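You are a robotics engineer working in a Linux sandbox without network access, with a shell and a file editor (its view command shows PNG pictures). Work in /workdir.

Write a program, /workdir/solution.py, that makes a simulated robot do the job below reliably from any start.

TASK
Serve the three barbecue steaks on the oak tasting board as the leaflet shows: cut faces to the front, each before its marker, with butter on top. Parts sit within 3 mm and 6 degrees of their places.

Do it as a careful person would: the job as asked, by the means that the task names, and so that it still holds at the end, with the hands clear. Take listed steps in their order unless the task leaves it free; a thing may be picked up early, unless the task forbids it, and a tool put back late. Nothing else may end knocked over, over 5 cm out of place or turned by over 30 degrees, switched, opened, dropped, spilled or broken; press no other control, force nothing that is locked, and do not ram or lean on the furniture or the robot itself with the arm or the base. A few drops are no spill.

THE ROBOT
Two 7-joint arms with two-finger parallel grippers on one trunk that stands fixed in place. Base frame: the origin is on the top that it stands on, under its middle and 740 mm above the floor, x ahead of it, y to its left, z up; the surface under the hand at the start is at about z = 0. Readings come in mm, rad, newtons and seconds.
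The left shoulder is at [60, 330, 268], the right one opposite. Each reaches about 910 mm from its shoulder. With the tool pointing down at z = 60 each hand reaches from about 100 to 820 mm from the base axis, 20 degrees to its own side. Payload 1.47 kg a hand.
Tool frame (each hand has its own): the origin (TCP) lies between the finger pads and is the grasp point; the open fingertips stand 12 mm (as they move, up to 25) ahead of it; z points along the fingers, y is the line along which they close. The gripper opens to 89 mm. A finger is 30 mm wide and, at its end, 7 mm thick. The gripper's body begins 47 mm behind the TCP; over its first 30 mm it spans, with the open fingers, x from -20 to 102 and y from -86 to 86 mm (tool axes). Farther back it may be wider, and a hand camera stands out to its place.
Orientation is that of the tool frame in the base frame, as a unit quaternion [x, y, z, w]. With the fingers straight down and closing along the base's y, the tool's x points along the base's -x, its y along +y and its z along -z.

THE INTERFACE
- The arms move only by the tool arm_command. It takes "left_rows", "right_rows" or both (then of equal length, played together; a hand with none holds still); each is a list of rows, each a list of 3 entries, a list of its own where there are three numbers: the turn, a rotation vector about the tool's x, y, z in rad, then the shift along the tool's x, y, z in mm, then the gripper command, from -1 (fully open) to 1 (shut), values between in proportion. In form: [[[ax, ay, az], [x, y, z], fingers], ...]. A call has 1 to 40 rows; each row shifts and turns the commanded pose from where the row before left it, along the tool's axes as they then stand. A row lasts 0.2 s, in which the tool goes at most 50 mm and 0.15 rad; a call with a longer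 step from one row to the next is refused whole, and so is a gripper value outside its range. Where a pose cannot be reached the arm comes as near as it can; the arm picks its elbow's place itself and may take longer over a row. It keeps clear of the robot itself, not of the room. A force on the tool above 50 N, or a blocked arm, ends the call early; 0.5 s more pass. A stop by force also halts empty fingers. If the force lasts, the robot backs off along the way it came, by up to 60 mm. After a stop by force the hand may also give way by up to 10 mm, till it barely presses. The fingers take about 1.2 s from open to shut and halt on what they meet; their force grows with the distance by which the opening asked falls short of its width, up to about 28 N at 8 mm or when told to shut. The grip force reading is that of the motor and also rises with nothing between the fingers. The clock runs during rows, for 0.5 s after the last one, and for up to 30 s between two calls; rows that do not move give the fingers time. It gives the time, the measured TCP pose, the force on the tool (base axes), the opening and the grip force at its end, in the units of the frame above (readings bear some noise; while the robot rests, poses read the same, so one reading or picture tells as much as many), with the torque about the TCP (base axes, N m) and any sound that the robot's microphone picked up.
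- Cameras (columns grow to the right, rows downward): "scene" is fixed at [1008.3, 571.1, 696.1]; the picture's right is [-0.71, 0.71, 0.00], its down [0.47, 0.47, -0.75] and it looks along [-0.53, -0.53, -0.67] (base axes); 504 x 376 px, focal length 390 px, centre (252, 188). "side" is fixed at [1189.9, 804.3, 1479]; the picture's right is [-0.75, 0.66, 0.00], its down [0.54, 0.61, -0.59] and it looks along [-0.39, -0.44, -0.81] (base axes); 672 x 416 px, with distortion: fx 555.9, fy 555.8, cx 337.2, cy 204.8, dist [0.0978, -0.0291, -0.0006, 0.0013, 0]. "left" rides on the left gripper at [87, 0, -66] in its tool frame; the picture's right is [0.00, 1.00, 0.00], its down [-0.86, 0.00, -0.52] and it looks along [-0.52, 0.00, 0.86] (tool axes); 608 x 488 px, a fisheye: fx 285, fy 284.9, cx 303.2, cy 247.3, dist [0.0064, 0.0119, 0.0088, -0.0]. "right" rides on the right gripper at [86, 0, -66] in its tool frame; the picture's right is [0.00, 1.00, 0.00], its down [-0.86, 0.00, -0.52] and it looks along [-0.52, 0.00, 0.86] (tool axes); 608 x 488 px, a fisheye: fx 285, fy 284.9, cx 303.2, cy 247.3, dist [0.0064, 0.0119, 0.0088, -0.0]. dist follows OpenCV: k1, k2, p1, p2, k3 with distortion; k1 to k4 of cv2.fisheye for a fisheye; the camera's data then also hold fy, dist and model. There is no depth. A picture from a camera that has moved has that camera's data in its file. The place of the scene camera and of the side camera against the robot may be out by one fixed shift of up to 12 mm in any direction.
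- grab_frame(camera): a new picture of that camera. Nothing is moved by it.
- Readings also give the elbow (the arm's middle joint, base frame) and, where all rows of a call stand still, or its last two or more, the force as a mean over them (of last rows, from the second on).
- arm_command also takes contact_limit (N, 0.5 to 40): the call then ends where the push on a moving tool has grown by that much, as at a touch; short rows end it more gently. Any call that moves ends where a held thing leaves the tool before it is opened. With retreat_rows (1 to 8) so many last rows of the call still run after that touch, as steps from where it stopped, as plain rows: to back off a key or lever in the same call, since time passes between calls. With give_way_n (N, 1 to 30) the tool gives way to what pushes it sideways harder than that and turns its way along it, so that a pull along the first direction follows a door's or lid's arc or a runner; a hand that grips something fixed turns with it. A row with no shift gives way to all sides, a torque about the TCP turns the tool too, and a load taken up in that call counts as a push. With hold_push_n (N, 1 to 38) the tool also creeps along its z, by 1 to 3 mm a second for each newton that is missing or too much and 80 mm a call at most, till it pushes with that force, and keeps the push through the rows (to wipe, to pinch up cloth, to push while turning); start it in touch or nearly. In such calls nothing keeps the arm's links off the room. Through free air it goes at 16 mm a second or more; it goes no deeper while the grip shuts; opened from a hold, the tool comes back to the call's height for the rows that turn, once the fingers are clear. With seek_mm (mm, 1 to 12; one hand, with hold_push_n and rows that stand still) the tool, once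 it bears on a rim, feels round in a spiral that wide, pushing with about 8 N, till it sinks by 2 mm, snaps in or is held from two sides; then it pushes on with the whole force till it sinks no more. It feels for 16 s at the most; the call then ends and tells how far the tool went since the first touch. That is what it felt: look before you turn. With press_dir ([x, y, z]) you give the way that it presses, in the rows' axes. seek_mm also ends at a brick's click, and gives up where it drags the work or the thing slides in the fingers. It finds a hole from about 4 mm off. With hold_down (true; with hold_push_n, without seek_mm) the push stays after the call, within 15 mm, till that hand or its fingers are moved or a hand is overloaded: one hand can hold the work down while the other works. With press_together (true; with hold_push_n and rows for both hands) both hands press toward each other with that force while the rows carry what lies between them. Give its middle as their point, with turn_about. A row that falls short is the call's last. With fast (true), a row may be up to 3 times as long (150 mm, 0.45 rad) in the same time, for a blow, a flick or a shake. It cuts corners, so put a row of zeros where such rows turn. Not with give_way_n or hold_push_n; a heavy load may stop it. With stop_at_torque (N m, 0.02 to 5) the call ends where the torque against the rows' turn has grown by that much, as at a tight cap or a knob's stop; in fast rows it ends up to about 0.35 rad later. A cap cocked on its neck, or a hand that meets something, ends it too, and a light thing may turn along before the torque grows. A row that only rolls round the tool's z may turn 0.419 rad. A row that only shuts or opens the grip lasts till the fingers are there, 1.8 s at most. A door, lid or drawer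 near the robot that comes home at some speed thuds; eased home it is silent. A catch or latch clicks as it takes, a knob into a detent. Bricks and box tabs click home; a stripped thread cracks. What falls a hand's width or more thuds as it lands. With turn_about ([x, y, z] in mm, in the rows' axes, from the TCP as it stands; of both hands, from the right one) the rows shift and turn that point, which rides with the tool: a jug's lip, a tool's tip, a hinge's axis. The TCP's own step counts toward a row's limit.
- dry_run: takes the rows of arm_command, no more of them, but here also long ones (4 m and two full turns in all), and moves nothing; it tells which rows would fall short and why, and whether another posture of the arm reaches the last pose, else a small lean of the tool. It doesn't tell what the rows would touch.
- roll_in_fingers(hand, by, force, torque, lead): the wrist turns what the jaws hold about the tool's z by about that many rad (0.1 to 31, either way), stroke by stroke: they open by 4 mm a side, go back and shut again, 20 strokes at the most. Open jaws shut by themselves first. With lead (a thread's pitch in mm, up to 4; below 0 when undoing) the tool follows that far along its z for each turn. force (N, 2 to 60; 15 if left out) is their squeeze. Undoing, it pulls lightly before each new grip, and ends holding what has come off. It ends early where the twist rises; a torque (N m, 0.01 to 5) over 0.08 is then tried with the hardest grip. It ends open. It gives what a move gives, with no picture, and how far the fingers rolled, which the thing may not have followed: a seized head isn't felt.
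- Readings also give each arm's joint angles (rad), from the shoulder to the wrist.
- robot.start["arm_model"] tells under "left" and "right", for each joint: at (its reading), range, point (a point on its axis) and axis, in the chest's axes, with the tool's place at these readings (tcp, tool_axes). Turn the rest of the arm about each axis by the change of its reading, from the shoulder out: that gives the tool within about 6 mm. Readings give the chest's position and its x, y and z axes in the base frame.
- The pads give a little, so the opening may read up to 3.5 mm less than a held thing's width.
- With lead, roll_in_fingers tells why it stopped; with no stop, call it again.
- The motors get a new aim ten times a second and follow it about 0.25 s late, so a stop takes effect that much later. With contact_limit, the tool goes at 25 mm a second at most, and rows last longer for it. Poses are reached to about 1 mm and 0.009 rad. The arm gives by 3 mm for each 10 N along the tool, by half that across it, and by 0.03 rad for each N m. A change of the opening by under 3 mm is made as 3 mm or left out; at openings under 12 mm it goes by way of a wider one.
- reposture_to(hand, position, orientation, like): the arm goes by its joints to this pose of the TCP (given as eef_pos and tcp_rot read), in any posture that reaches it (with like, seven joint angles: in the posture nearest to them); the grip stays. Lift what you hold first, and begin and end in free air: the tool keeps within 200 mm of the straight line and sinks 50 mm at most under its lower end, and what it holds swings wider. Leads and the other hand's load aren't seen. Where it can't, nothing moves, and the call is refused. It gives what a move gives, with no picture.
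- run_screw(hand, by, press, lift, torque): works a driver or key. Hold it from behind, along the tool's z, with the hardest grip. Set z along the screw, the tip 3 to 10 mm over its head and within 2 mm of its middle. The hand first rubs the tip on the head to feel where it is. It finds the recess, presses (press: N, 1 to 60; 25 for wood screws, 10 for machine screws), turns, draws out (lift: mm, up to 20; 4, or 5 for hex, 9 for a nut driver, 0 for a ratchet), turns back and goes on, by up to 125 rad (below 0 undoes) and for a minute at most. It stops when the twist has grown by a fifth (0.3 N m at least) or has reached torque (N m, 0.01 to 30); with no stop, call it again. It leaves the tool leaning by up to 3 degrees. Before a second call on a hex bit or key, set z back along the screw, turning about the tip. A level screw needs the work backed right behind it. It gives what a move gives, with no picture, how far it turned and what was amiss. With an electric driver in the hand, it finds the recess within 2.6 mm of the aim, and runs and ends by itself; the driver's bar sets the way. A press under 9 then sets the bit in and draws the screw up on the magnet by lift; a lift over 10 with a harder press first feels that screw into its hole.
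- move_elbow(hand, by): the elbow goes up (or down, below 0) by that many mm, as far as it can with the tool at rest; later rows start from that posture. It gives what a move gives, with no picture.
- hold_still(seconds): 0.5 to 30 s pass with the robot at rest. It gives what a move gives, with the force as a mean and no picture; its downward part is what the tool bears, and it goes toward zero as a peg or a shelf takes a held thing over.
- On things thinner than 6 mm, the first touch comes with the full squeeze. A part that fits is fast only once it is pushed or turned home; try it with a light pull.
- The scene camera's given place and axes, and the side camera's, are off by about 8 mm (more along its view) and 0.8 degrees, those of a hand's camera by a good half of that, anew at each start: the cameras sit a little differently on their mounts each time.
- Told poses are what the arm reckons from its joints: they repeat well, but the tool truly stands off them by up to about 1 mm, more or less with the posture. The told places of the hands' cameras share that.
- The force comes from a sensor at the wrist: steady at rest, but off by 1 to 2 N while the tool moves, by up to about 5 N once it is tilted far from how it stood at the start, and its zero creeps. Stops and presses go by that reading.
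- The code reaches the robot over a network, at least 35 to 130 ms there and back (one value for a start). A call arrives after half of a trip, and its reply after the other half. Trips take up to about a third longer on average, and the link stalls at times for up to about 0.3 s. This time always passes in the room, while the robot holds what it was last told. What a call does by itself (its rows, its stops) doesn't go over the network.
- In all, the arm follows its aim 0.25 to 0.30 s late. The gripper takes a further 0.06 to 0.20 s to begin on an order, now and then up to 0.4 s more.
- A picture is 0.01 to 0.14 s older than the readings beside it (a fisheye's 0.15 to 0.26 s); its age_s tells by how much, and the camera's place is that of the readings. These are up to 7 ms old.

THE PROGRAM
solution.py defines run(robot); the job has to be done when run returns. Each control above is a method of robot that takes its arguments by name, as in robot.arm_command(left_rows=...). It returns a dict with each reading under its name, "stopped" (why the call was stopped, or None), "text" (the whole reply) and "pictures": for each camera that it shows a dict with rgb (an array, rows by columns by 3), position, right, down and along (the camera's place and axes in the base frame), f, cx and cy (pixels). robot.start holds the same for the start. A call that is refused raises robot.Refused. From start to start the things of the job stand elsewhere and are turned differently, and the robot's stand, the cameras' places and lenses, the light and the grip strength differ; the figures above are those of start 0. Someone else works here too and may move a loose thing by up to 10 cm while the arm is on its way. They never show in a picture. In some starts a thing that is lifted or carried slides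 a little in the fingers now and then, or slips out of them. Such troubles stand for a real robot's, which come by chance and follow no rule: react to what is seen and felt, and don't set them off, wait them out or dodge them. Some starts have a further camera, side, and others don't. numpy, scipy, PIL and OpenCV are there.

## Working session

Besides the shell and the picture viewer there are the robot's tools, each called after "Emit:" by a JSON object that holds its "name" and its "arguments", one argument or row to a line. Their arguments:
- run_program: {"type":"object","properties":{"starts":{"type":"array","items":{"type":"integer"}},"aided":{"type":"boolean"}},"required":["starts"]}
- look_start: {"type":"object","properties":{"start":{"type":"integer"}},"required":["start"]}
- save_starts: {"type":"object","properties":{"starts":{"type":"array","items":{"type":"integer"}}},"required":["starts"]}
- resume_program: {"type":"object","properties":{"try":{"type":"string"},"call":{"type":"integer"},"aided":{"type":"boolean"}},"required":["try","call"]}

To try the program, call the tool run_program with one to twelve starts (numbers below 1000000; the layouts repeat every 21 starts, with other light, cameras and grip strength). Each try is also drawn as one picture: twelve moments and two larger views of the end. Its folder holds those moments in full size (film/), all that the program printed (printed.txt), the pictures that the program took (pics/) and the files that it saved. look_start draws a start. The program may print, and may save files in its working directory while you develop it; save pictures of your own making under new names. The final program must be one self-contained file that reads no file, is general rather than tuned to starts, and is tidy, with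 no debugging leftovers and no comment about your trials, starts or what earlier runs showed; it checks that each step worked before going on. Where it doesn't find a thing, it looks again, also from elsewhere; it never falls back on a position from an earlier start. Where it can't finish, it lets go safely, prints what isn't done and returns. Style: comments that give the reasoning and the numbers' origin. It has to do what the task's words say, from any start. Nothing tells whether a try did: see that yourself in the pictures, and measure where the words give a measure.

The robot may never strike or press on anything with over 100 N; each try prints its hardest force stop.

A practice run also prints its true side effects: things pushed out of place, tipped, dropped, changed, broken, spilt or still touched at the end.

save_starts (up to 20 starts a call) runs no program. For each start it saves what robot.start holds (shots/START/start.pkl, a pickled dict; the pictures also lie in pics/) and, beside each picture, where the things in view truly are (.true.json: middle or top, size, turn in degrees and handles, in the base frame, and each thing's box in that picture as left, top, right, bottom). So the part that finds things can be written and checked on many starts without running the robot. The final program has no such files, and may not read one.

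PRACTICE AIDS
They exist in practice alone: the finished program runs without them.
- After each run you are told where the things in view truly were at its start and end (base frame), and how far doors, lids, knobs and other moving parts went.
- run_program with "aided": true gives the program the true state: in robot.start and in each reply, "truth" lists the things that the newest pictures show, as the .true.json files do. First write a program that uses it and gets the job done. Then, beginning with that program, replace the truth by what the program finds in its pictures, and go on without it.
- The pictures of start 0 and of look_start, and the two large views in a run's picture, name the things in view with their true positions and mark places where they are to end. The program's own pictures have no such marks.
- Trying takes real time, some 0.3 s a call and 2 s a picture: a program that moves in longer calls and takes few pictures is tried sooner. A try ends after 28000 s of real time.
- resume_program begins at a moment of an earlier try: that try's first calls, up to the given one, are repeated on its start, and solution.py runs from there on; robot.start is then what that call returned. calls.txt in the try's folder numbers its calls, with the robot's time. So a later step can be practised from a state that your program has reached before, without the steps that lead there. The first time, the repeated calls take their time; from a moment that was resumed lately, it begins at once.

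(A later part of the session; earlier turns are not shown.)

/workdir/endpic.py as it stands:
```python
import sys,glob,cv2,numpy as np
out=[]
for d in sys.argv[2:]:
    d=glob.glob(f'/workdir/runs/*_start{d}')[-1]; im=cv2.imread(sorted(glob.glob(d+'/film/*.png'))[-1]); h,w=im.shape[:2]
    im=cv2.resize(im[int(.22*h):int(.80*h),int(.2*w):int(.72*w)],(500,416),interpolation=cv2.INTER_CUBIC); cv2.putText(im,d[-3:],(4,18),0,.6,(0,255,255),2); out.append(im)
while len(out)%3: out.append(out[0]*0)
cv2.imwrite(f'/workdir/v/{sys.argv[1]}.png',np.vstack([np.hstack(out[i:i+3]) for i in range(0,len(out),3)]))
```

View /workdir/v/e354.png

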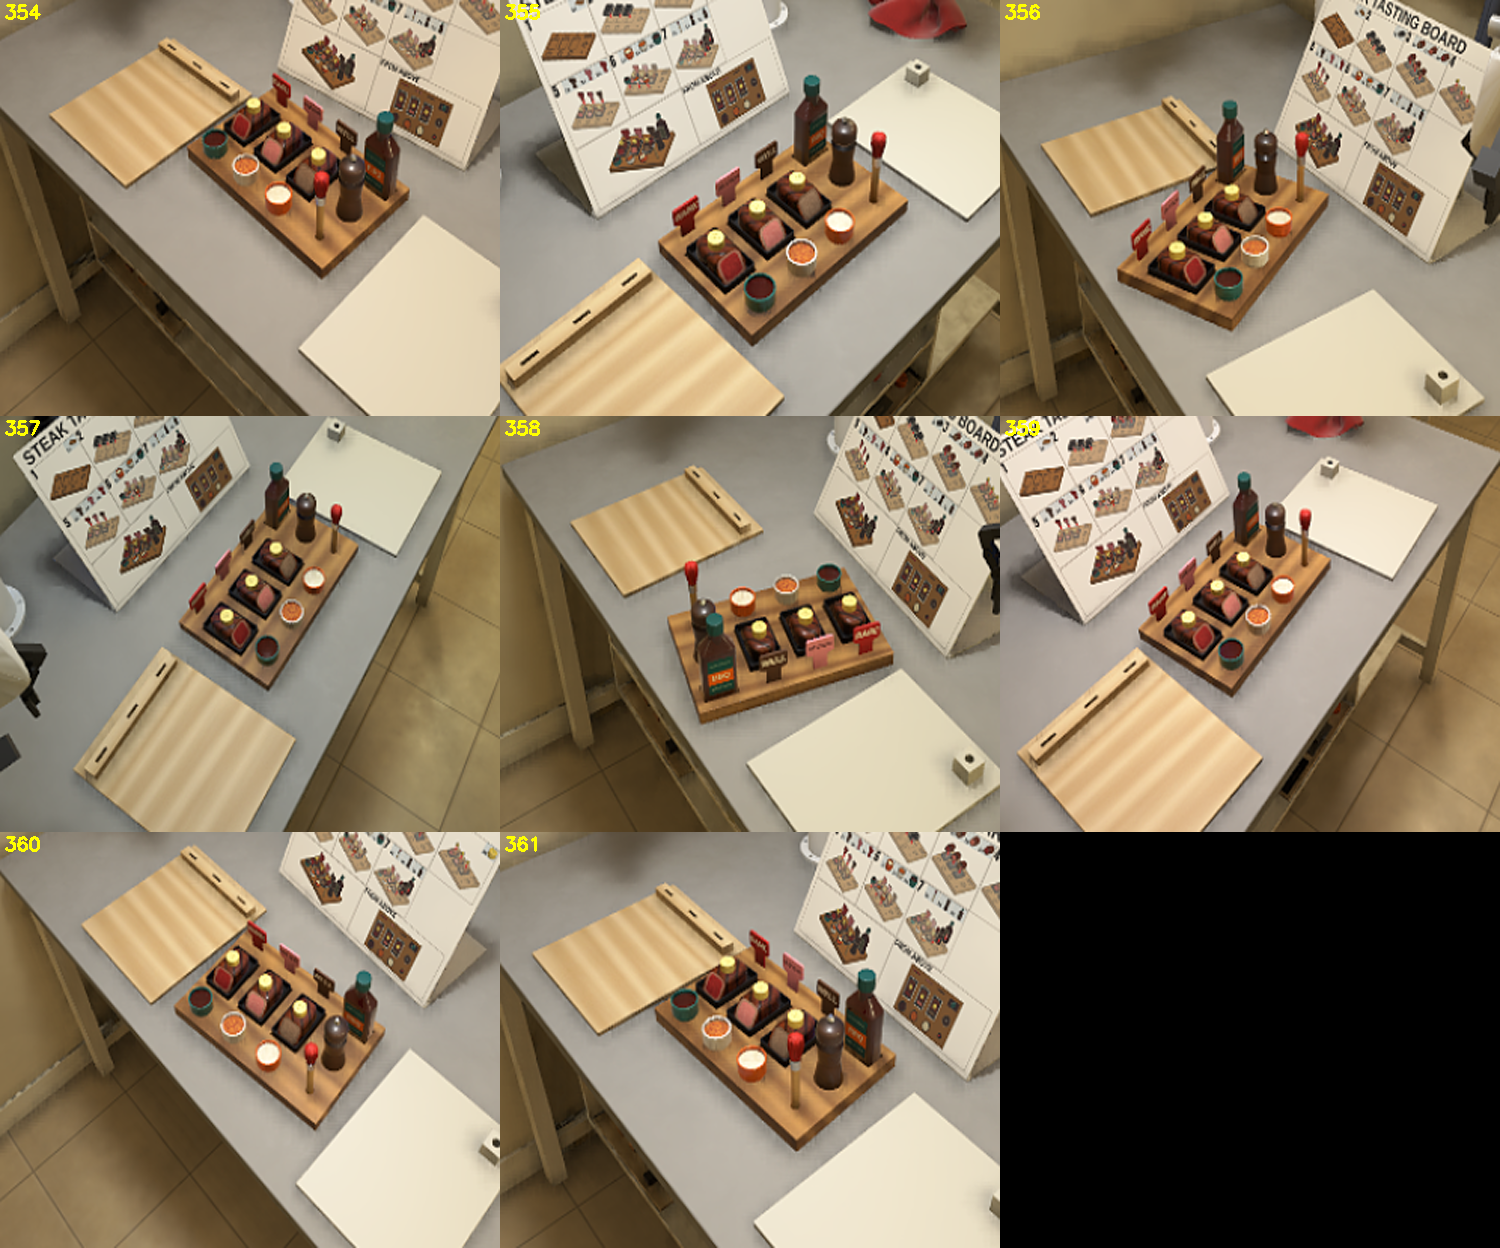

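Emit:
{"name": "run_program", "arguments": {
  "starts": [362,363,364,365,366,367,368,369,370]
}}

```text
start 362: the program ran to its end; ended at 1359 s after 850 calls; force stops 0; side effects: none; picture: runs/038_start362/film.png
truly, at the start (base frame, mm): oak tasting board middle [536.0, -90.0, 11.0], turned 91.0 degrees; cast iron dish middle [559.0, -546.0, 17.0], turned -16.0 degrees; rare steak middle [550.0, 220.0, 24.0], turned 90.0 degrees; herb butter round middle [664.0, 142.0, 16.0], turned 107.0 degrees; rare marker middle [423.0, -341.0, 43.0], turned 91.0 degrees; barbecue sauce dip middle [615.0, -409.0, 25.0], turned 61.0 degrees; cast iron dish middle [521.0, -420.0, 18.0], turned 91.0 degrees; medium steak middle [550.0, 300.0, 24.0], turned 90.0 degrees; herb butter round middle [660.0, 293.0, 16.0], turned 159.0 degrees; medium marker middle [425.0, -501.0, 43.0], turned 91.0 degrees; chili flakes dip middle [633.0, -338.0, 25.0], turned 91.0 degrees; cast iron dish middle [520.0, -340.0, 18.0], turned 91.0 degrees; well done steak middle [550.0, 140.0, 24.0], turned 90.0 degrees; herb butter round middle [686.0, 205.0, 12.0], turned 10.0 degrees; well done marker middle [424.0, -421.0, 43.0], turned 91.0 degrees; horseradish dip middle [673.0, -512.0, 25.0], turned -35.0 degrees
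truly, at the end (base frame, mm): oak tasting board middle [536.0, -90.0, 11.0], turned 91.0 degrees; cast iron dish middle [523.0, -52.0, 24.0], turned 91.0 degrees; rare steak middle [527.0, -213.0, 34.0], turned 91.0 degrees; herb butter round middle [522.0, -213.0, 55.0], turned 66.0 degrees; rare marker middle [453.0, -213.0, 38.0], turned -89.0 degrees; barbecue sauce dip middle [612.0, -210.0, 30.0], turned 85.0 degrees; cast iron dish middle [525.0, -132.0, 24.0], turned 91.0 degrees; medium steak middle [525.0, -133.0, 34.0], turned 92.0 degrees; herb butter round middle [521.0, -132.0, 55.0], turned 122.0 degrees; medium marker middle [451.0, -133.0, 38.0], turned -89.0 degrees; chili flakes dip middle [611.0, -130.0, 30.0], turned 124.0 degrees; cast iron dish middle [527.0, -211.0, 24.0], turned 91.0 degrees; well done steak middle [524.0, -53.0, 34.0], turned 92.0 degrees; herb butter round middle [518.0, -53.0, 55.0], turned 9.0 degrees; well done marker middle [449.0, -53.0, 38.0], turned -89.0 degrees; horseradish dip middle [610.0, -50.0, 30.0], turned 14.0 degrees
the dish is not where it was
All parts are in their places.

start 363: the program ran to its end; ended at 1330 s after 829 calls; force stops 0; side effects: none; picture: runs/038_start363/film.png
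truly, at the start (base frame, mm): oak tasting board middle [536.0, -14.0, 11.0], turned 90.0 degrees; cast iron dish middle [499.0, -478.0, 14.0], turned 141.0 degrees; rare steak middle [550.0, 320.0, 24.0], turned 90.0 degrees; herb butter round middle [673.0, 185.0, 12.0], turned 2.0 degrees; rare marker middle [415.0, -240.0, 43.0], turned 90.0 degrees; barbecue sauce dip middle [613.0, -348.0, 25.0], turned 15.0 degrees; cast iron dish middle [512.0, -320.0, 18.0], turned 90.0 degrees; medium steak middle [550.0, 400.0, 24.0], turned 90.0 degrees; herb butter round middle [590.0, 249.0, 16.0], turned -141.0 degrees; medium marker middle [415.0, -400.0, 43.0], turned 90.0 degrees; chili flakes dip middle [625.0, -240.0, 25.0], turned 90.0 degrees; cast iron dish middle [512.0, -240.0, 18.0], turned 90.0 degrees; well done steak middle [523.0, 240.0, 24.0], turned 9.0 degrees; herb butter round middle [635.0, 372.0, 16.0], turned 118.0 degrees; well done marker middle [415.0, -320.0, 43.0], turned 90.0 degrees; horseradish dip middle [658.0, -410.0, 25.0], turned -2.0 degrees
truly, at the end (base frame, mm): oak tasting board middle [536.0, -14.0, 11.0], turned 90.0 degrees; cast iron dish middle [524.0, 24.0, 24.0], turned 91.0 degrees; rare steak middle [526.0, -137.0, 34.0], turned 91.0 degrees; herb butter round middle [519.0, 23.0, 55.0], turned 49.0 degrees; rare marker middle [449.0, -136.0, 38.0], turned 90.0 degrees; barbecue sauce dip middle [611.0, -136.0, 30.0], turned 36.0 degrees; cast iron dish middle [525.0, -136.0, 24.0], turned 91.0 degrees; medium steak middle [523.0, -56.0, 34.0], turned 91.0 degrees; herb butter round middle [520.0, -137.0, 55.0], turned -163.0 degrees; medium marker middle [450.0, -56.0, 38.0], turned -90.0 degrees; chili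 flakes dip middle [610.0, -56.0, 30.0], turned 110.0 degrees; cast iron dish middle [524.0, -56.0, 24.0], turned 91.0 degrees; well done steak middle [524.0, 24.0, 34.0], turned 91.0 degrees; herb butter round middle [519.0, -57.0, 55.0], turned 78.0 degrees; well done marker middle [450.0, 24.0, 38.0], turned 90.0 degrees; horseradish dip middle [610.0, 24.0, 30.0], turned 25.0 degrees
the well steak is not where it was
All parts are in their places.

start 364: the program ran to its end; ended at 1201 s after 782 calls; force stops 0; side effects: none; picture: runs/038_start364/film.png
truly, at the start (base frame, mm): oak tasting board middle [505.0, -9.0, 11.0], turned 16.0 degrees; cast iron dish middle [531.0, -420.0, 18.0], turned 1.0 degrees; rare steak middle [575.0, 309.0, 24.0], turned 90.0 degrees; herb butter round middle [646.0, 192.0, 16.0], turned -133.0 degrees; rare marker middle [416.0, -250.0, 43.0], turned 90.0 degrees; barbecue sauce dip middle [605.0, -345.0, 25.0], turned 98.0 degrees; cast iron dish middle [513.0, -330.0, 18.0], turned 90.0 degrees; medium steak middle [588.0, 402.0, 24.0], turned -52.0 degrees; herb butter round middle [683.0, 279.0, 16.0], turned -130.0 degrees; medium marker middle [416.0, -410.0, 43.0], turned 90.0 degrees; chili flakes dip middle [635.0, -275.0, 25.0], turned 13.0 degrees; cast iron dish middle [513.0, -250.0, 18.0], turned 90.0 degrees; well done steak middle [575.0, 229.0, 24.0], turned 90.0 degrees; herb butter round middle [511.0, 401.0, 16.0], turned 28.0 degrees; well done marker middle [416.0, -330.0, 43.0], turned 90.0 degrees; horseradish dip middle [697.0, -395.0, 21.0], turned -32.0 degrees
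truly, at the end (base frame, mm): oak tasting board middle [505.0, -9.0, 11.0], turned 16.0 degrees; cast iron dish middle [461.0, -10.0, 24.0], turned -164.0 degrees; rare steak middle [384.0, -32.0, 34.0], turned 16.0 degrees; herb butter round middle [383.0, -26.0, 55.0], turned 178.0 degrees; rare marker middle [365.0, 41.0, 38.0], turned 15.0 degrees; barbecue sauce dip middle [408.0, -113.0, 30.0], turned -170.0 degrees; cast iron dish middle [539.0, 13.0, 24.0], turned -164.0 degrees; medium steak middle [462.0, -8.0, 34.0], turned 15.0 degrees; herb butter round middle [461.0, -4.0, 55.0], turned -164.0 degrees; medium marker middle [442.0, 63.0, 38.0], turned -165.0 degrees; chili flakes dip middle [485.0, -91.0, 30.0], turned 93.0 degrees; cast iron dish middle [384.0, -31.0, 24.0], turned -164.0 degrees; well done steak middle [539.0, 12.0, 34.0], turned 16.0 degrees; herb butter round middle [539.0, 17.0, 55.0], turned -13.0 degrees; well done marker middle [518.0, 84.0, 38.0], turned 16.0 degrees; horseradish dip middle [562.0, -71.0, 30.0], turned 40.0 degrees
All parts are in their places.

start 365: the program ran to its end; ended at 1292 s after 793 calls; force stops 0; side effects: none; picture: runs/038_start365/film.png
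truly, at the start (base frame, mm): oak tasting board middle [488.0, 0.0, 11.0], turned 92.0 degrees; cast iron dish middle [500.0, -454.0, 16.0], turned -5.0 degrees; rare steak middle [550.0, 320.0, 24.0], turned 90.0 degrees; herb butter round middle [649.0, 192.0, 11.0], turned 7.0 degrees; rare marker middle [415.0, -240.0, 43.0], turned 90.0 degrees; barbecue sauce dip middle [625.0, -320.0, 25.0], turned 90.0 degrees; cast iron dish middle [512.0, -320.0, 18.0], turned 90.0 degrees; medium steak middle [550.0, 400.0, 24.0], turned 90.0 degrees; herb butter round middle [688.0, 332.0, 12.0], turned -49.0 degrees; medium marker middle [415.0, -400.0, 43.0], turned 90.0 degrees; chili flakes dip middle [625.0, -240.0, 25.0], turned 90.0 degrees; cast iron dish middle [512.0, -240.0, 18.0], turned 90.0 degrees; well done steak middle [550.0, 240.0, 24.0], turned 90.0 degrees; herb butter round middle [649.0, 384.0, 16.0], turned -41.0 degrees; well done marker middle [415.0, -320.0, 43.0], turned 90.0 degrees; horseradish dip middle [581.0, -399.0, 25.0], turned -26.0 degrees
truly, at the end (base frame, mm): oak tasting board middle [488.0, 0.0, 11.0], turned 92.0 degrees; cast iron dish middle [474.0, 38.0, 24.0], turned 92.0 degrees; rare steak middle [481.0, -122.0, 34.0], turned 92.0 degrees; herb butter round middle [473.0, -43.0, 55.0], turned 65.0 degrees; rare marker middle [405.0, -126.0, 38.0], turned 92.0 degrees; barbecue sauce dip middle [566.0, -120.0, 30.0], turned 120.0 degrees; cast iron dish middle [481.0, -122.0, 24.0], turned 92.0 degrees; medium steak middle [477.0, -42.0, 34.0], turned 92.0 degrees; herb butter round middle [470.0, 37.0, 55.0], turned -11.0 degrees; medium marker middle [405.0, -45.0, 38.0], turned -88.0 degrees; chili flakes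 dip middle [564.0, -38.0, 30.0], turned 102.0 degrees; cast iron dish middle [478.0, -42.0, 24.0], turned 92.0 degrees; well done steak middle [475.0, 37.0, 34.0], turned 93.0 degrees; herb butter round middle [476.0, -123.0, 55.0], turned -92.0 degrees; well done marker middle [401.0, 35.0, 38.0], turned 92.0 degrees; horseradish dip middle [561.0, 40.0, 30.0], turned 17.0 degrees
All parts are in their places.

start 366: the program ran to its end; ended at 1134 s after 732 calls; force stops 0; side effects: none; picture: runs/038_start366/film.png
truly, at the start (base frame, mm): oak tasting board middle [516.0, 1.0, 11.0], turned 87.0 degrees; cast iron dish middle [497.0, -479.0, 14.0], turned -156.0 degrees; rare steak middle [550.0, 320.0, 24.0], turned 90.0 degrees; herb butter round middle [672.0, 185.0, 7.0], turned -32.0 degrees; rare marker middle [415.0, -240.0, 43.0], turned 90.0 degrees; barbecue sauce dip middle [607.0, -339.0, 25.0], turned -99.0 degrees; cast iron dish middle [512.0, -320.0, 18.0], turned 90.0 degrees; medium steak middle [550.0, 400.0, 24.0], turned 90.0 degrees; herb butter round middle [436.0, 318.0, 16.0], turned 109.0 degrees; medium marker middle [415.0, -400.0, 43.0], turned 90.0 degrees; chili flakes dip middle [601.0, -246.0, 25.0], turned 111.0 degrees; cast iron dish middle [512.0, -240.0, 18.0], turned 90.0 degrees; well done steak middle [550.0, 240.0, 24.0], turned 90.0 degrees; herb butter round middle [468.0, 387.0, 16.0], turned -157.0 degrees; well done marker middle [415.0, -320.0, 43.0], turned 90.0 degrees; horseradish dip middle [692.0, -233.0, 21.0], turned 76.0 degrees
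truly, at the end (base frame, mm): oak tasting board middle [516.0, 1.0, 11.0], turned 87.0 degrees; cast iron dish middle [506.0, 40.0, 24.0], turned -94.0 degrees; rare steak middle [496.0, -120.0, 34.0], turned 87.0 degrees; herb butter round middle [496.0, -40.0, 55.0], turned 14.0 degrees; rare marker middle [422.0, -115.0, 38.0], turned 86.0 degrees; barbecue sauce dip middle [583.0, -125.0, 30.0], turned -74.0 degrees; cast iron dish middle [496.0, -120.0, 24.0], turned 87.0 degrees; medium steak middle [502.0, -40.0, 34.0], turned 87.0 degrees; herb butter round middle [492.0, -120.0, 55.0], turned 78.0 degrees; medium marker middle [428.0, -35.0, 38.0], turned -93.0 degrees; chili flakes dip middle [587.0, -45.0, 30.0], turned 126.0 degrees; cast iron dish middle [501.0, -40.0, 24.0], turned 86.0 degrees; well done steak middle [506.0, 41.0, 34.0], turned 87.0 degrees; herb butter round middle [501.0, 40.0, 55.0], turned 164.0 degrees; well done marker middle [433.0, 44.0, 38.0], turned 86.0 degrees; horseradish dip middle [591.0, 35.0, 30.0], turned 82.0 degrees
All parts are in their places.

start 367: the program ran to its end; ended at 1252 s after 823 calls; force stops 0; side effects: none; picture: runs/038_start367/film.png
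truly, at the start (base frame, mm): oak tasting board middle [543.0, 14.0, 11.0], turned 91.0 degrees; cast iron dish middle [512.0, -400.0, 18.0], turned 90.0 degrees; rare steak middle [550.0, 320.0, 24.0], turned 90.0 degrees; herb butter round middle [471.0, 240.0, 16.0], turned 79.0 degrees; rare marker middle [415.0, -240.0, 43.0], turned 90.0 degrees; barbecue sauce dip middle [625.0, -320.0, 25.0], turned 90.0 degrees; cast iron dish middle [480.0, -325.0, 18.0], turned -84.0 degrees; medium steak middle [550.0, 400.0, 24.0], turned 90.0 degrees; herb butter round middle [452.0, 357.0, 16.0], turned -114.0 degrees; medium marker middle [415.0, -400.0, 43.0], turned 90.0 degrees; chili flakes dip middle [643.0, -386.0, 25.0], turned -88.0 degrees; cast iron dish middle [512.0, -240.0, 18.0], turned 90.0 degrees; well done steak middle [550.0, 240.0, 24.0], turned 90.0 degrees; herb butter round middle [621.0, 368.0, 16.0], turned 38.0 degrees; well done marker middle [415.0, -320.0, 43.0], turned 90.0 degrees; horseradish dip middle [637.0, -479.0, 16.0], turned -2.0 degrees
truly, at the end (base frame, mm): oak tasting board middle [543.0, 14.0, 11.0], turned 91.0 degrees; cast iron dish middle [530.0, 52.0, 24.0], turned 91.0 degrees; rare steak middle [535.0, -108.0, 34.0], turned 91.0 degrees; herb butter round middle [529.0, -110.0, 55.0], turned 60.0 degrees; rare marker middle [460.0, -110.0, 38.0], turned 91.0 degrees; barbecue sauce dip middle [621.0, -105.0, 30.0], turned 144.0 degrees; cast iron dish middle [532.0, -28.0, 24.0], turned -89.0 degrees; medium steak middle [533.0, -28.0, 34.0], turned 92.0 degrees; herb butter round middle [524.0, 51.0, 55.0], turned -99.0 degrees; medium marker middle [459.0, -29.0, 38.0], turned -89.0 degrees; chili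 flakes dip middle [618.0, -25.0, 30.0], turned -63.0 degrees; cast iron dish middle [534.0, -108.0, 24.0], turned 91.0 degrees; well done steak middle [531.0, 52.0, 34.0], turned 91.0 degrees; herb butter round middle [527.0, -29.0, 55.0], turned 1.0 degrees; well done marker middle [456.0, 51.0, 38.0], turned 91.0 degrees; horseradish dip middle [616.0, 54.0, 30.0], turned 47.0 degrees
the dish is not where it was
All parts are in their places.

start 368: the program ran to its end; ended at 1117 s after 752 calls; force stops 0; side effects: none; picture: runs/038_start368/film.png
truly, at the start (base frame, mm): oak tasting board middle [507.0, -6.0, 11.0], turned 85.0 degrees; cast iron dish middle [526.0, -403.0, 18.0], turned 87.0 degrees; rare steak middle [568.0, 313.0, 24.0], turned 96.0 degrees; herb butter round middle [688.0, 240.0, 11.0], turned 45.0 degrees; rare marker middle [436.0, -238.0, 43.0], turned 87.0 degrees; barbecue sauce dip middle [643.0, -328.0, 25.0], turned 87.0 degrees; cast iron dish middle [530.0, -323.0, 18.0], turned 87.0 degrees; medium steak middle [550.0, 400.0, 24.0], turned 90.0 degrees; herb butter round middle [481.0, 281.0, 16.0], turned -27.0 degrees; medium marker middle [429.0, -398.0, 43.0], turned 87.0 degrees; chili flakes dip middle [646.0, -248.0, 25.0], turned 87.0 degrees; cast iron dish middle [516.0, -238.0, 18.0], turned 103.0 degrees; well done steak middle [550.0, 240.0, 24.0], turned 90.0 degrees; herb butter round middle [469.0, 415.0, 16.0], turned 87.0 degrees; well done marker middle [433.0, -318.0, 43.0], turned 87.0 degrees; horseradish dip middle [651.0, -435.0, 25.0], turned 165.0 degrees
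truly, at the end (base frame, mm): oak tasting board middle [507.0, -6.0, 11.0], turned 85.0 degrees; cast iron dish middle [498.0, 33.0, 24.0], turned 85.0 degrees; rare steak middle [486.0, -127.0, 34.0], turned 85.0 degrees; herb butter round middle [487.0, -47.0, 55.0], turned -28.0 degrees; rare marker middle [411.0, -120.0, 38.0], turned 85.0 degrees; barbecue sauce dip middle [571.0, -134.0, 30.0], turned 112.0 degrees; cast iron dish middle [492.0, -47.0, 24.0], turned 85.0 degrees; medium steak middle [492.0, -47.0, 34.0], turned 85.0 degrees; herb butter round middle [480.0, -127.0, 55.0], turned -51.0 degrees; medium marker middle [418.0, -41.0, 38.0], turned -95.0 degrees; chili flakes dip middle [577.0, -54.0, 30.0], turned 115.0 degrees; cast iron dish middle [484.0, -127.0, 24.0], turned 85.0 degrees; well done steak middle [498.0, 33.0, 34.0], turned 85.0 degrees; herb butter round middle [495.0, 32.0, 55.0], turned 59.0 degrees; well done marker middle [424.0, 39.0, 38.0], turned 85.0 degrees; horseradish dip middle [584.0, 25.0, 30.0], turned -143.0 degrees
All parts are in their places.

start 369: the program ran to its end; ended at 1309 s after 802 calls; force stops 0; side effects: none; picture: runs/038_start369/film.png
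truly, at the start (base frame, mm): oak tasting board middle [540.0, -6.0, 11.0], turned 88.0 degrees; cast iron dish middle [492.0, -448.0, 17.0], turned -125.0 degrees; rare steak middle [550.0, 320.0, 24.0], turned 90.0 degrees; herb butter round middle [647.0, 439.0, 16.0], turned -78.0 degrees; rare marker middle [415.0, -240.0, 43.0], turned 90.0 degrees; barbecue sauce dip middle [625.0, -320.0, 25.0], turned 90.0 degrees; cast iron dish middle [512.0, -320.0, 18.0], turned 90.0 degrees; medium steak middle [550.0, 400.0, 24.0], turned 90.0 degrees; herb butter round middle [440.0, 323.0, 16.0], turned 116.0 degrees; medium marker middle [415.0, -400.0, 43.0], turned 90.0 degrees; chili flakes dip middle [597.0, -258.0, 25.0], turned -76.0 degrees; cast iron dish middle [512.0, -240.0, 18.0], turned 90.0 degrees; well done steak middle [550.0, 240.0, 24.0], turned 90.0 degrees; herb butter round middle [690.0, 297.0, 11.0], turned 80.0 degrees; well done marker middle [415.0, -320.0, 43.0], turned 90.0 degrees; horseradish dip middle [600.0, -475.0, 16.0], turned -115.0 degrees
truly, at the end (base frame, mm): oak tasting board middle [540.0, -6.0, 11.0], turned 88.0 degrees; cast iron dish middle [530.0, 33.0, 24.0], turned -92.0 degrees; rare steak middle [523.0, -127.0, 34.0], turned 88.0 degrees; herb butter round middle [519.0, -128.0, 55.0], turned -128.0 degrees; rare marker middle [450.0, -124.0, 38.0], turned 88.0 degrees; barbecue sauce dip middle [609.0, -131.0, 30.0], turned 129.0 degrees; cast iron dish middle [524.0, -127.0, 24.0], turned 88.0 degrees; medium steak middle [527.0, -47.0, 34.0], turned 88.0 degrees; herb butter round middle [521.0, -47.0, 55.0], turned 157.0 degrees; medium marker middle [453.0, -44.0, 38.0], turned -92.0 degrees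; chili flakes dip middle [612.0, -51.0, 30.0], turned -61.0 degrees; cast iron dish middle [527.0, -47.0, 24.0], turned 88.0 degrees; well done steak middle [530.0, 32.0, 34.0], turned 88.0 degrees; herb butter round middle [525.0, 33.0, 55.0], turned 75.0 degrees; well done marker middle [455.0, 36.0, 38.0], turned 88.0 degrees; horseradish dip middle [616.0, 29.0, 30.0], turned -64.0 degrees
All parts are in their places.

start 370: the program ran to its end; ended at 6252 s after 3368 calls; force stops 0; side effects: taste butter0 broken; picture: runs/038_start370/film.png
truly, at the start (base frame, mm): oak tasting board middle [535.0, -3.0, 11.0], turned 94.0 degrees; cast iron dish middle [512.0, -400.0, 18.0], turned 90.0 degrees; rare steak middle [550.0, 320.0, 24.0], turned 90.0 degrees; herb butter round middle [675.0, 221.0, 16.0], turned -124.0 degrees; rare marker middle [415.0, -240.0, 43.0], turned 90.0 degrees; barbecue sauce dip middle [641.0, -323.0, 25.0], turned -73.0 degrees; cast iron dish middle [512.0, -320.0, 18.0], turned 90.0 degrees; medium steak middle [550.0, 400.0, 24.0], turned 90.0 degrees; herb butter round middle [450.0, 352.0, 16.0], turned 101.0 degrees; medium marker middle [415.0, -400.0, 43.0], turned 90.0 degrees; chili flakes dip middle [644.0, -249.0, 25.0], turned 80.0 degrees; cast iron dish middle [512.0, -240.0, 18.0], turned 90.0 degrees; well done steak middle [550.0, 240.0, 24.0], turned 90.0 degrees; herb butter round middle [354.0, 302.0, 7.0], turned -20.0 degrees; well done marker middle [415.0, -320.0, 43.0], turned 90.0 degrees; horseradish dip middle [600.0, -475.0, 16.0], turned 91.0 degrees
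truly, at the end (base frame, mm): oak tasting board middle [535.0, -3.0, 11.0], turned 94.0 degrees; cast iron dish middle [525.0, -45.0, 24.0], turned 94.0 degrees; rare steak middle [531.0, -125.0, 34.0], turned 94.0 degrees; herb butter round middle [570.0, -285.0, 19.0], turned -112.0 degrees; rare marker middle [457.0, -131.0, 38.0], turned 94.0 degrees; barbecue sauce dip middle [617.0, -120.0, 30.0], turned -55.0 degrees; cast iron dish middle [531.0, -126.0, 24.0], turned 93.0 degrees; medium steak middle [526.0, -46.0, 34.0], turned 94.0 degrees; herb butter round middle [522.0, -46.0, 55.0], turned 118.0 degrees; medium marker middle [453.0, -50.0, 38.0], turned -86.0 degrees; chili flakes dip middle [611.0, -39.0, 30.0], turned 97.0 degrees; cast iron dish middle [520.0, 34.0, 24.0], turned 94.0 degrees; well done steak middle [520.0, 35.0, 34.0], turned 94.0 degrees; herb butter round middle [515.0, 34.0, 55.0], turned -40.0 degrees; well done marker middle [413.0, -307.0, 41.0], turned 74.0 degrees; horseradish dip middle [606.0, 39.0, 30.0], turned 137.0 degrees
the well marker is not where it was
the well marker is not where it was
there is no way to move the well marker
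there is no way to move the well marker
there is no way to move the dish
there is no way to move the dish
there is no way to move the dish
there is no way to move the dish
there is no way to move the dish
the fingers did not close on the butter
the fingers did not close on the butter
the fingers did not close on the butter
there is no way to move the dish
there is no way to move the dish
there is no way to move the dish
the fingers did not close on the butter
the fingers did not close on the butter
the fingers did not close on the butter
the fingers did not close on the butter
the fingers did not close on the butter
the fingers did not close on the butter
the fingers did not close on the butter
the butter was set down again
the butter is not where it was
the fingers did not close on the butter
the fingers did not close on the butter
the fingers did not close on the butter
the fingers did not close on the butter
the butter is not where it was
the fingers did not close on the butter
the fingers did not close on the butter
the fingers did not close on the butter
the fingers did not close on the butter
the fingers did not close on the butter
the fingers did not close on the butter
there is no way to move the dish
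there is no way to move the dish
the fingers did not close on the butter
the fingers did not close on the butter
the fingers did not close on the butter
the fingers did not close on the butter
the fingers did not close on the butter
the fingers did not close on the butter
the fingers did not close on the butter
the fingers did not close on the butter
the fingers did not close on the butter
the fingers did not close on the butter
there is no way to move the dish
there is no way to move the dish
the butter is not where it was
the fingers did not close on the butter
the fingers did not close on the butter
the fingers did not close on the butter
the fingers did not close on the butter
the fingers did not close on the butter
the fingers did not close on the butter
the fingers did not close on the butter
the fingers did not close on the butter
the butter is not where it was
there is no way to move the dish
there is no way to move the dish
Not in place: butter, well marker
```

```bash
cd /workdir && export OMP_NUM_THREADS=1 OPENBLAS_NUM_THREADS=1 && cmp solution.py v/solution_036.txt && tail -1 ends.txt | cut -c1-20 && cat >> ends.txt <<'E'
362 536,-90,11,91 | 523,-52,24,91 527,-213,34,91 522,-213,55,0 453,-213,38,-89 612,-210,30,0 525,-132,24,91 525,-133,34,92 521,-132,55,0 451,-133,38,-89 611,-130,30,0 527,-211,24,91 524,-53,34,92 518,-53,55,0 449,-53,38,-89 610,-50,30,0
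363 536,-14,11,90 | 524,24,24,91 526,-137,34,91 519,23,55,0 449,-136,38,90 611,-136,30,0 525,-136,24,91 523,-56,34,91 520,-137,55,0 450,-56,38,-90 610,-56,30,0 524,-56,24,91 524,24,34,91 519,-57,55,0 450,24,38,90 610,24,30,0
364 505,-9,11,16 | 461,-10,24,-164 384,-32,34,16 383,-26,55,0 365,41,38,15 408,-113,30,0 539,13,24,-164 462,-8,34,15 461,-4,55,0 442,63,38,-165 485,-91,30,0 384,-31,24,-164 539,12,34,16 539,17,55,0 518,84,38,16 562,-71,30,0
365 488,0,11,92 | 474,38,24,92 481,-122,34,92 473,-43,55,0 405,-126,38,92 566,-120,30,0 481,-122,24,92 477,-42,34,92 470,37,55,0 405,-45,38,-88 564,-38,30,0 478,-42,24,92 475,37,34,93 476,-123,55,0 401,35,38,92 561,40,30,0
366 516,1,11,87 | 506,40,24,-94 496,-120,34,87 496,-40,55,0 422,-115,38,86 583,-125,30,0 496,-120,24,87 502,-40,34,87 492,-120,55,0 428,-35,38,-93 587,-45,30,0 501,-40,24,86 506,41,34,87 501,40,55,0 433,44,38,86 591,35,30,0
367 543,14,11,91 | 530,52,24,91 535,-108,34,91 529,-110,55,0 460,-110,38,91 621,-105,30,0 532,-28,24,-89 533,-28,34,92 524,51,55,0 459,-29,38,-89 618,-25,30,0 534,-108,24,91 531,52,34,91 527,-29,55,0 456,51,38,91 616,54,30,0
368 507,-6,11,85 | 498,33,24,85 486,-127,34,85 487,-47,55,0 411,-120,38,85 571,-134,30,0 492,-47,24,85 492,-47,34,85 480,-127,55,0 418,-41,38,-95 577,-54,30,0 484,-127,24,85 498,33,34,85 495,32,55,0 424,39,38,85 584,25,30,0
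369 540,-6,11,88 | 530,33,24,-92 523,-127,34,88 519,-128,55,0 450,-124,38,88 609,-131,30,0 524,-127,24,88 527,-47,34,88 521,-47,55,0 453,-44,38,-92 612,-51,30,0 527,-47,24,88 530,32,34,88 525,33,55,0 455,36,38,88 616,29,30,0
E
python ends.py 362; python tall.py 362 363 364 365 366 367 368 369; python endpic.py e362 362 363 364 365 366 367 368 369 370; ls runs/038_start370/pics | wc -l; head -5 runs/038_start370/calls.txt
```

```text
361 476,-13,11,94 | 
362 dish 0.8/0 steak 1.4/1 butter 1.2/0 marker 0.5/0 dip 0.6/0 | unrefined worst 1.5
363 dish 0.5/1 steak 1.4/1 butter 0.8/0 marker 2.0/0 dip 0.5/0 | unrefined worst 2.2
364 dish 1.0/0 steak 1.4/1 butter 1.9/0 marker 1.0/1 dip 1.0/0 | unrefined worst 2.3
365 dish 0.9/0 steak 0.7/1 butter 0.9/0 marker 1.9/0 dip 1.3/0 | unrefined worst 1.7
366 dish 0.4/1 steak 1.2/0 butter 0.7/0 marker 1.1/1 dip 0.7/0 | unrefined worst 2.2
367 dish 0.3/0 steak 1.0/0 butter 2.1/0 marker 1.1/0 dip 1.0/0 | unrefined worst 2.5
368 dish 0.8/0 steak 1.3/0 butter 2.1/0 marker 0.5/0 dip 0.5/0 | unrefined worst 2.1
369 dish 0.8/0 steak 0.8/0 butter 1.4/0 marker 1.2/0 dip 0.6/0 | unrefined worst 1.1
dish mean [ 0.04 -0.01] sd [0.32 0.42]
steak mean [-0.17 -0.26] sd [0.62 0.67]
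butter mean [-0.51 -0.18] sd [0.72 0.58]
marker mean [0.19 0.1 ] sd [0.49 0.77]
dip mean [ 0. -0.] sd [0.43 0.46]
362 4 views: bottle 2.0 mm 2.9 deg (0.52) | mill 1.4 mm 1.0 deg (0.52) | brush 1.1 mm 0.4 deg (0.54)
363 4 views: bottle 0.6 mm 3.5 deg (0.45) | mill 0.7 mm 0.5 deg (0.49) | brush 1.1 mm 0.3 deg (0.55)
364 4 views: bottle 0.6 mm 1.7 deg (0.58) | mill 0.6 mm 1.6 deg (0.48) | brush 3.4 mm 1.0 deg (0.53)
365 4 views: bottle 1.8 mm 3.3 deg (0.56) | mill 1.3 mm 1.2 deg (0.54) | brush 0.5 mm 0.5 deg (0.52)
366 4 views: bottle 0.7 mm 2.0 deg (0.39) | mill 0.8 mm 0.2 deg (0.39) | brush 1.5 mm 0.1 deg (0.47)
367 4 views: bottle 0.7 mm 1.1 deg (0.40) | mill 0.6 mm 0.1 deg (0.38) | brush 1.2 mm 0.2 deg (0.42)
368 4 views: bottle 1.3 mm 1.4 deg (0.59) | mill 0.7 mm 0.9 deg (0.53) | brush 0.2 mm 0.5 deg (0.55)
369 4 views: bottle 1.4 mm 3.1 deg (0.55) | mill 0.8 mm 1.8 deg (0.41) | brush 2.9 mm 0.3 deg (0.58)
1262
1 3.8 s reposture_to
2 5.4 s arm_command
3 9.5 s reposture_to
4 12.3 s arm_command
5 13.4 s hold_still
```

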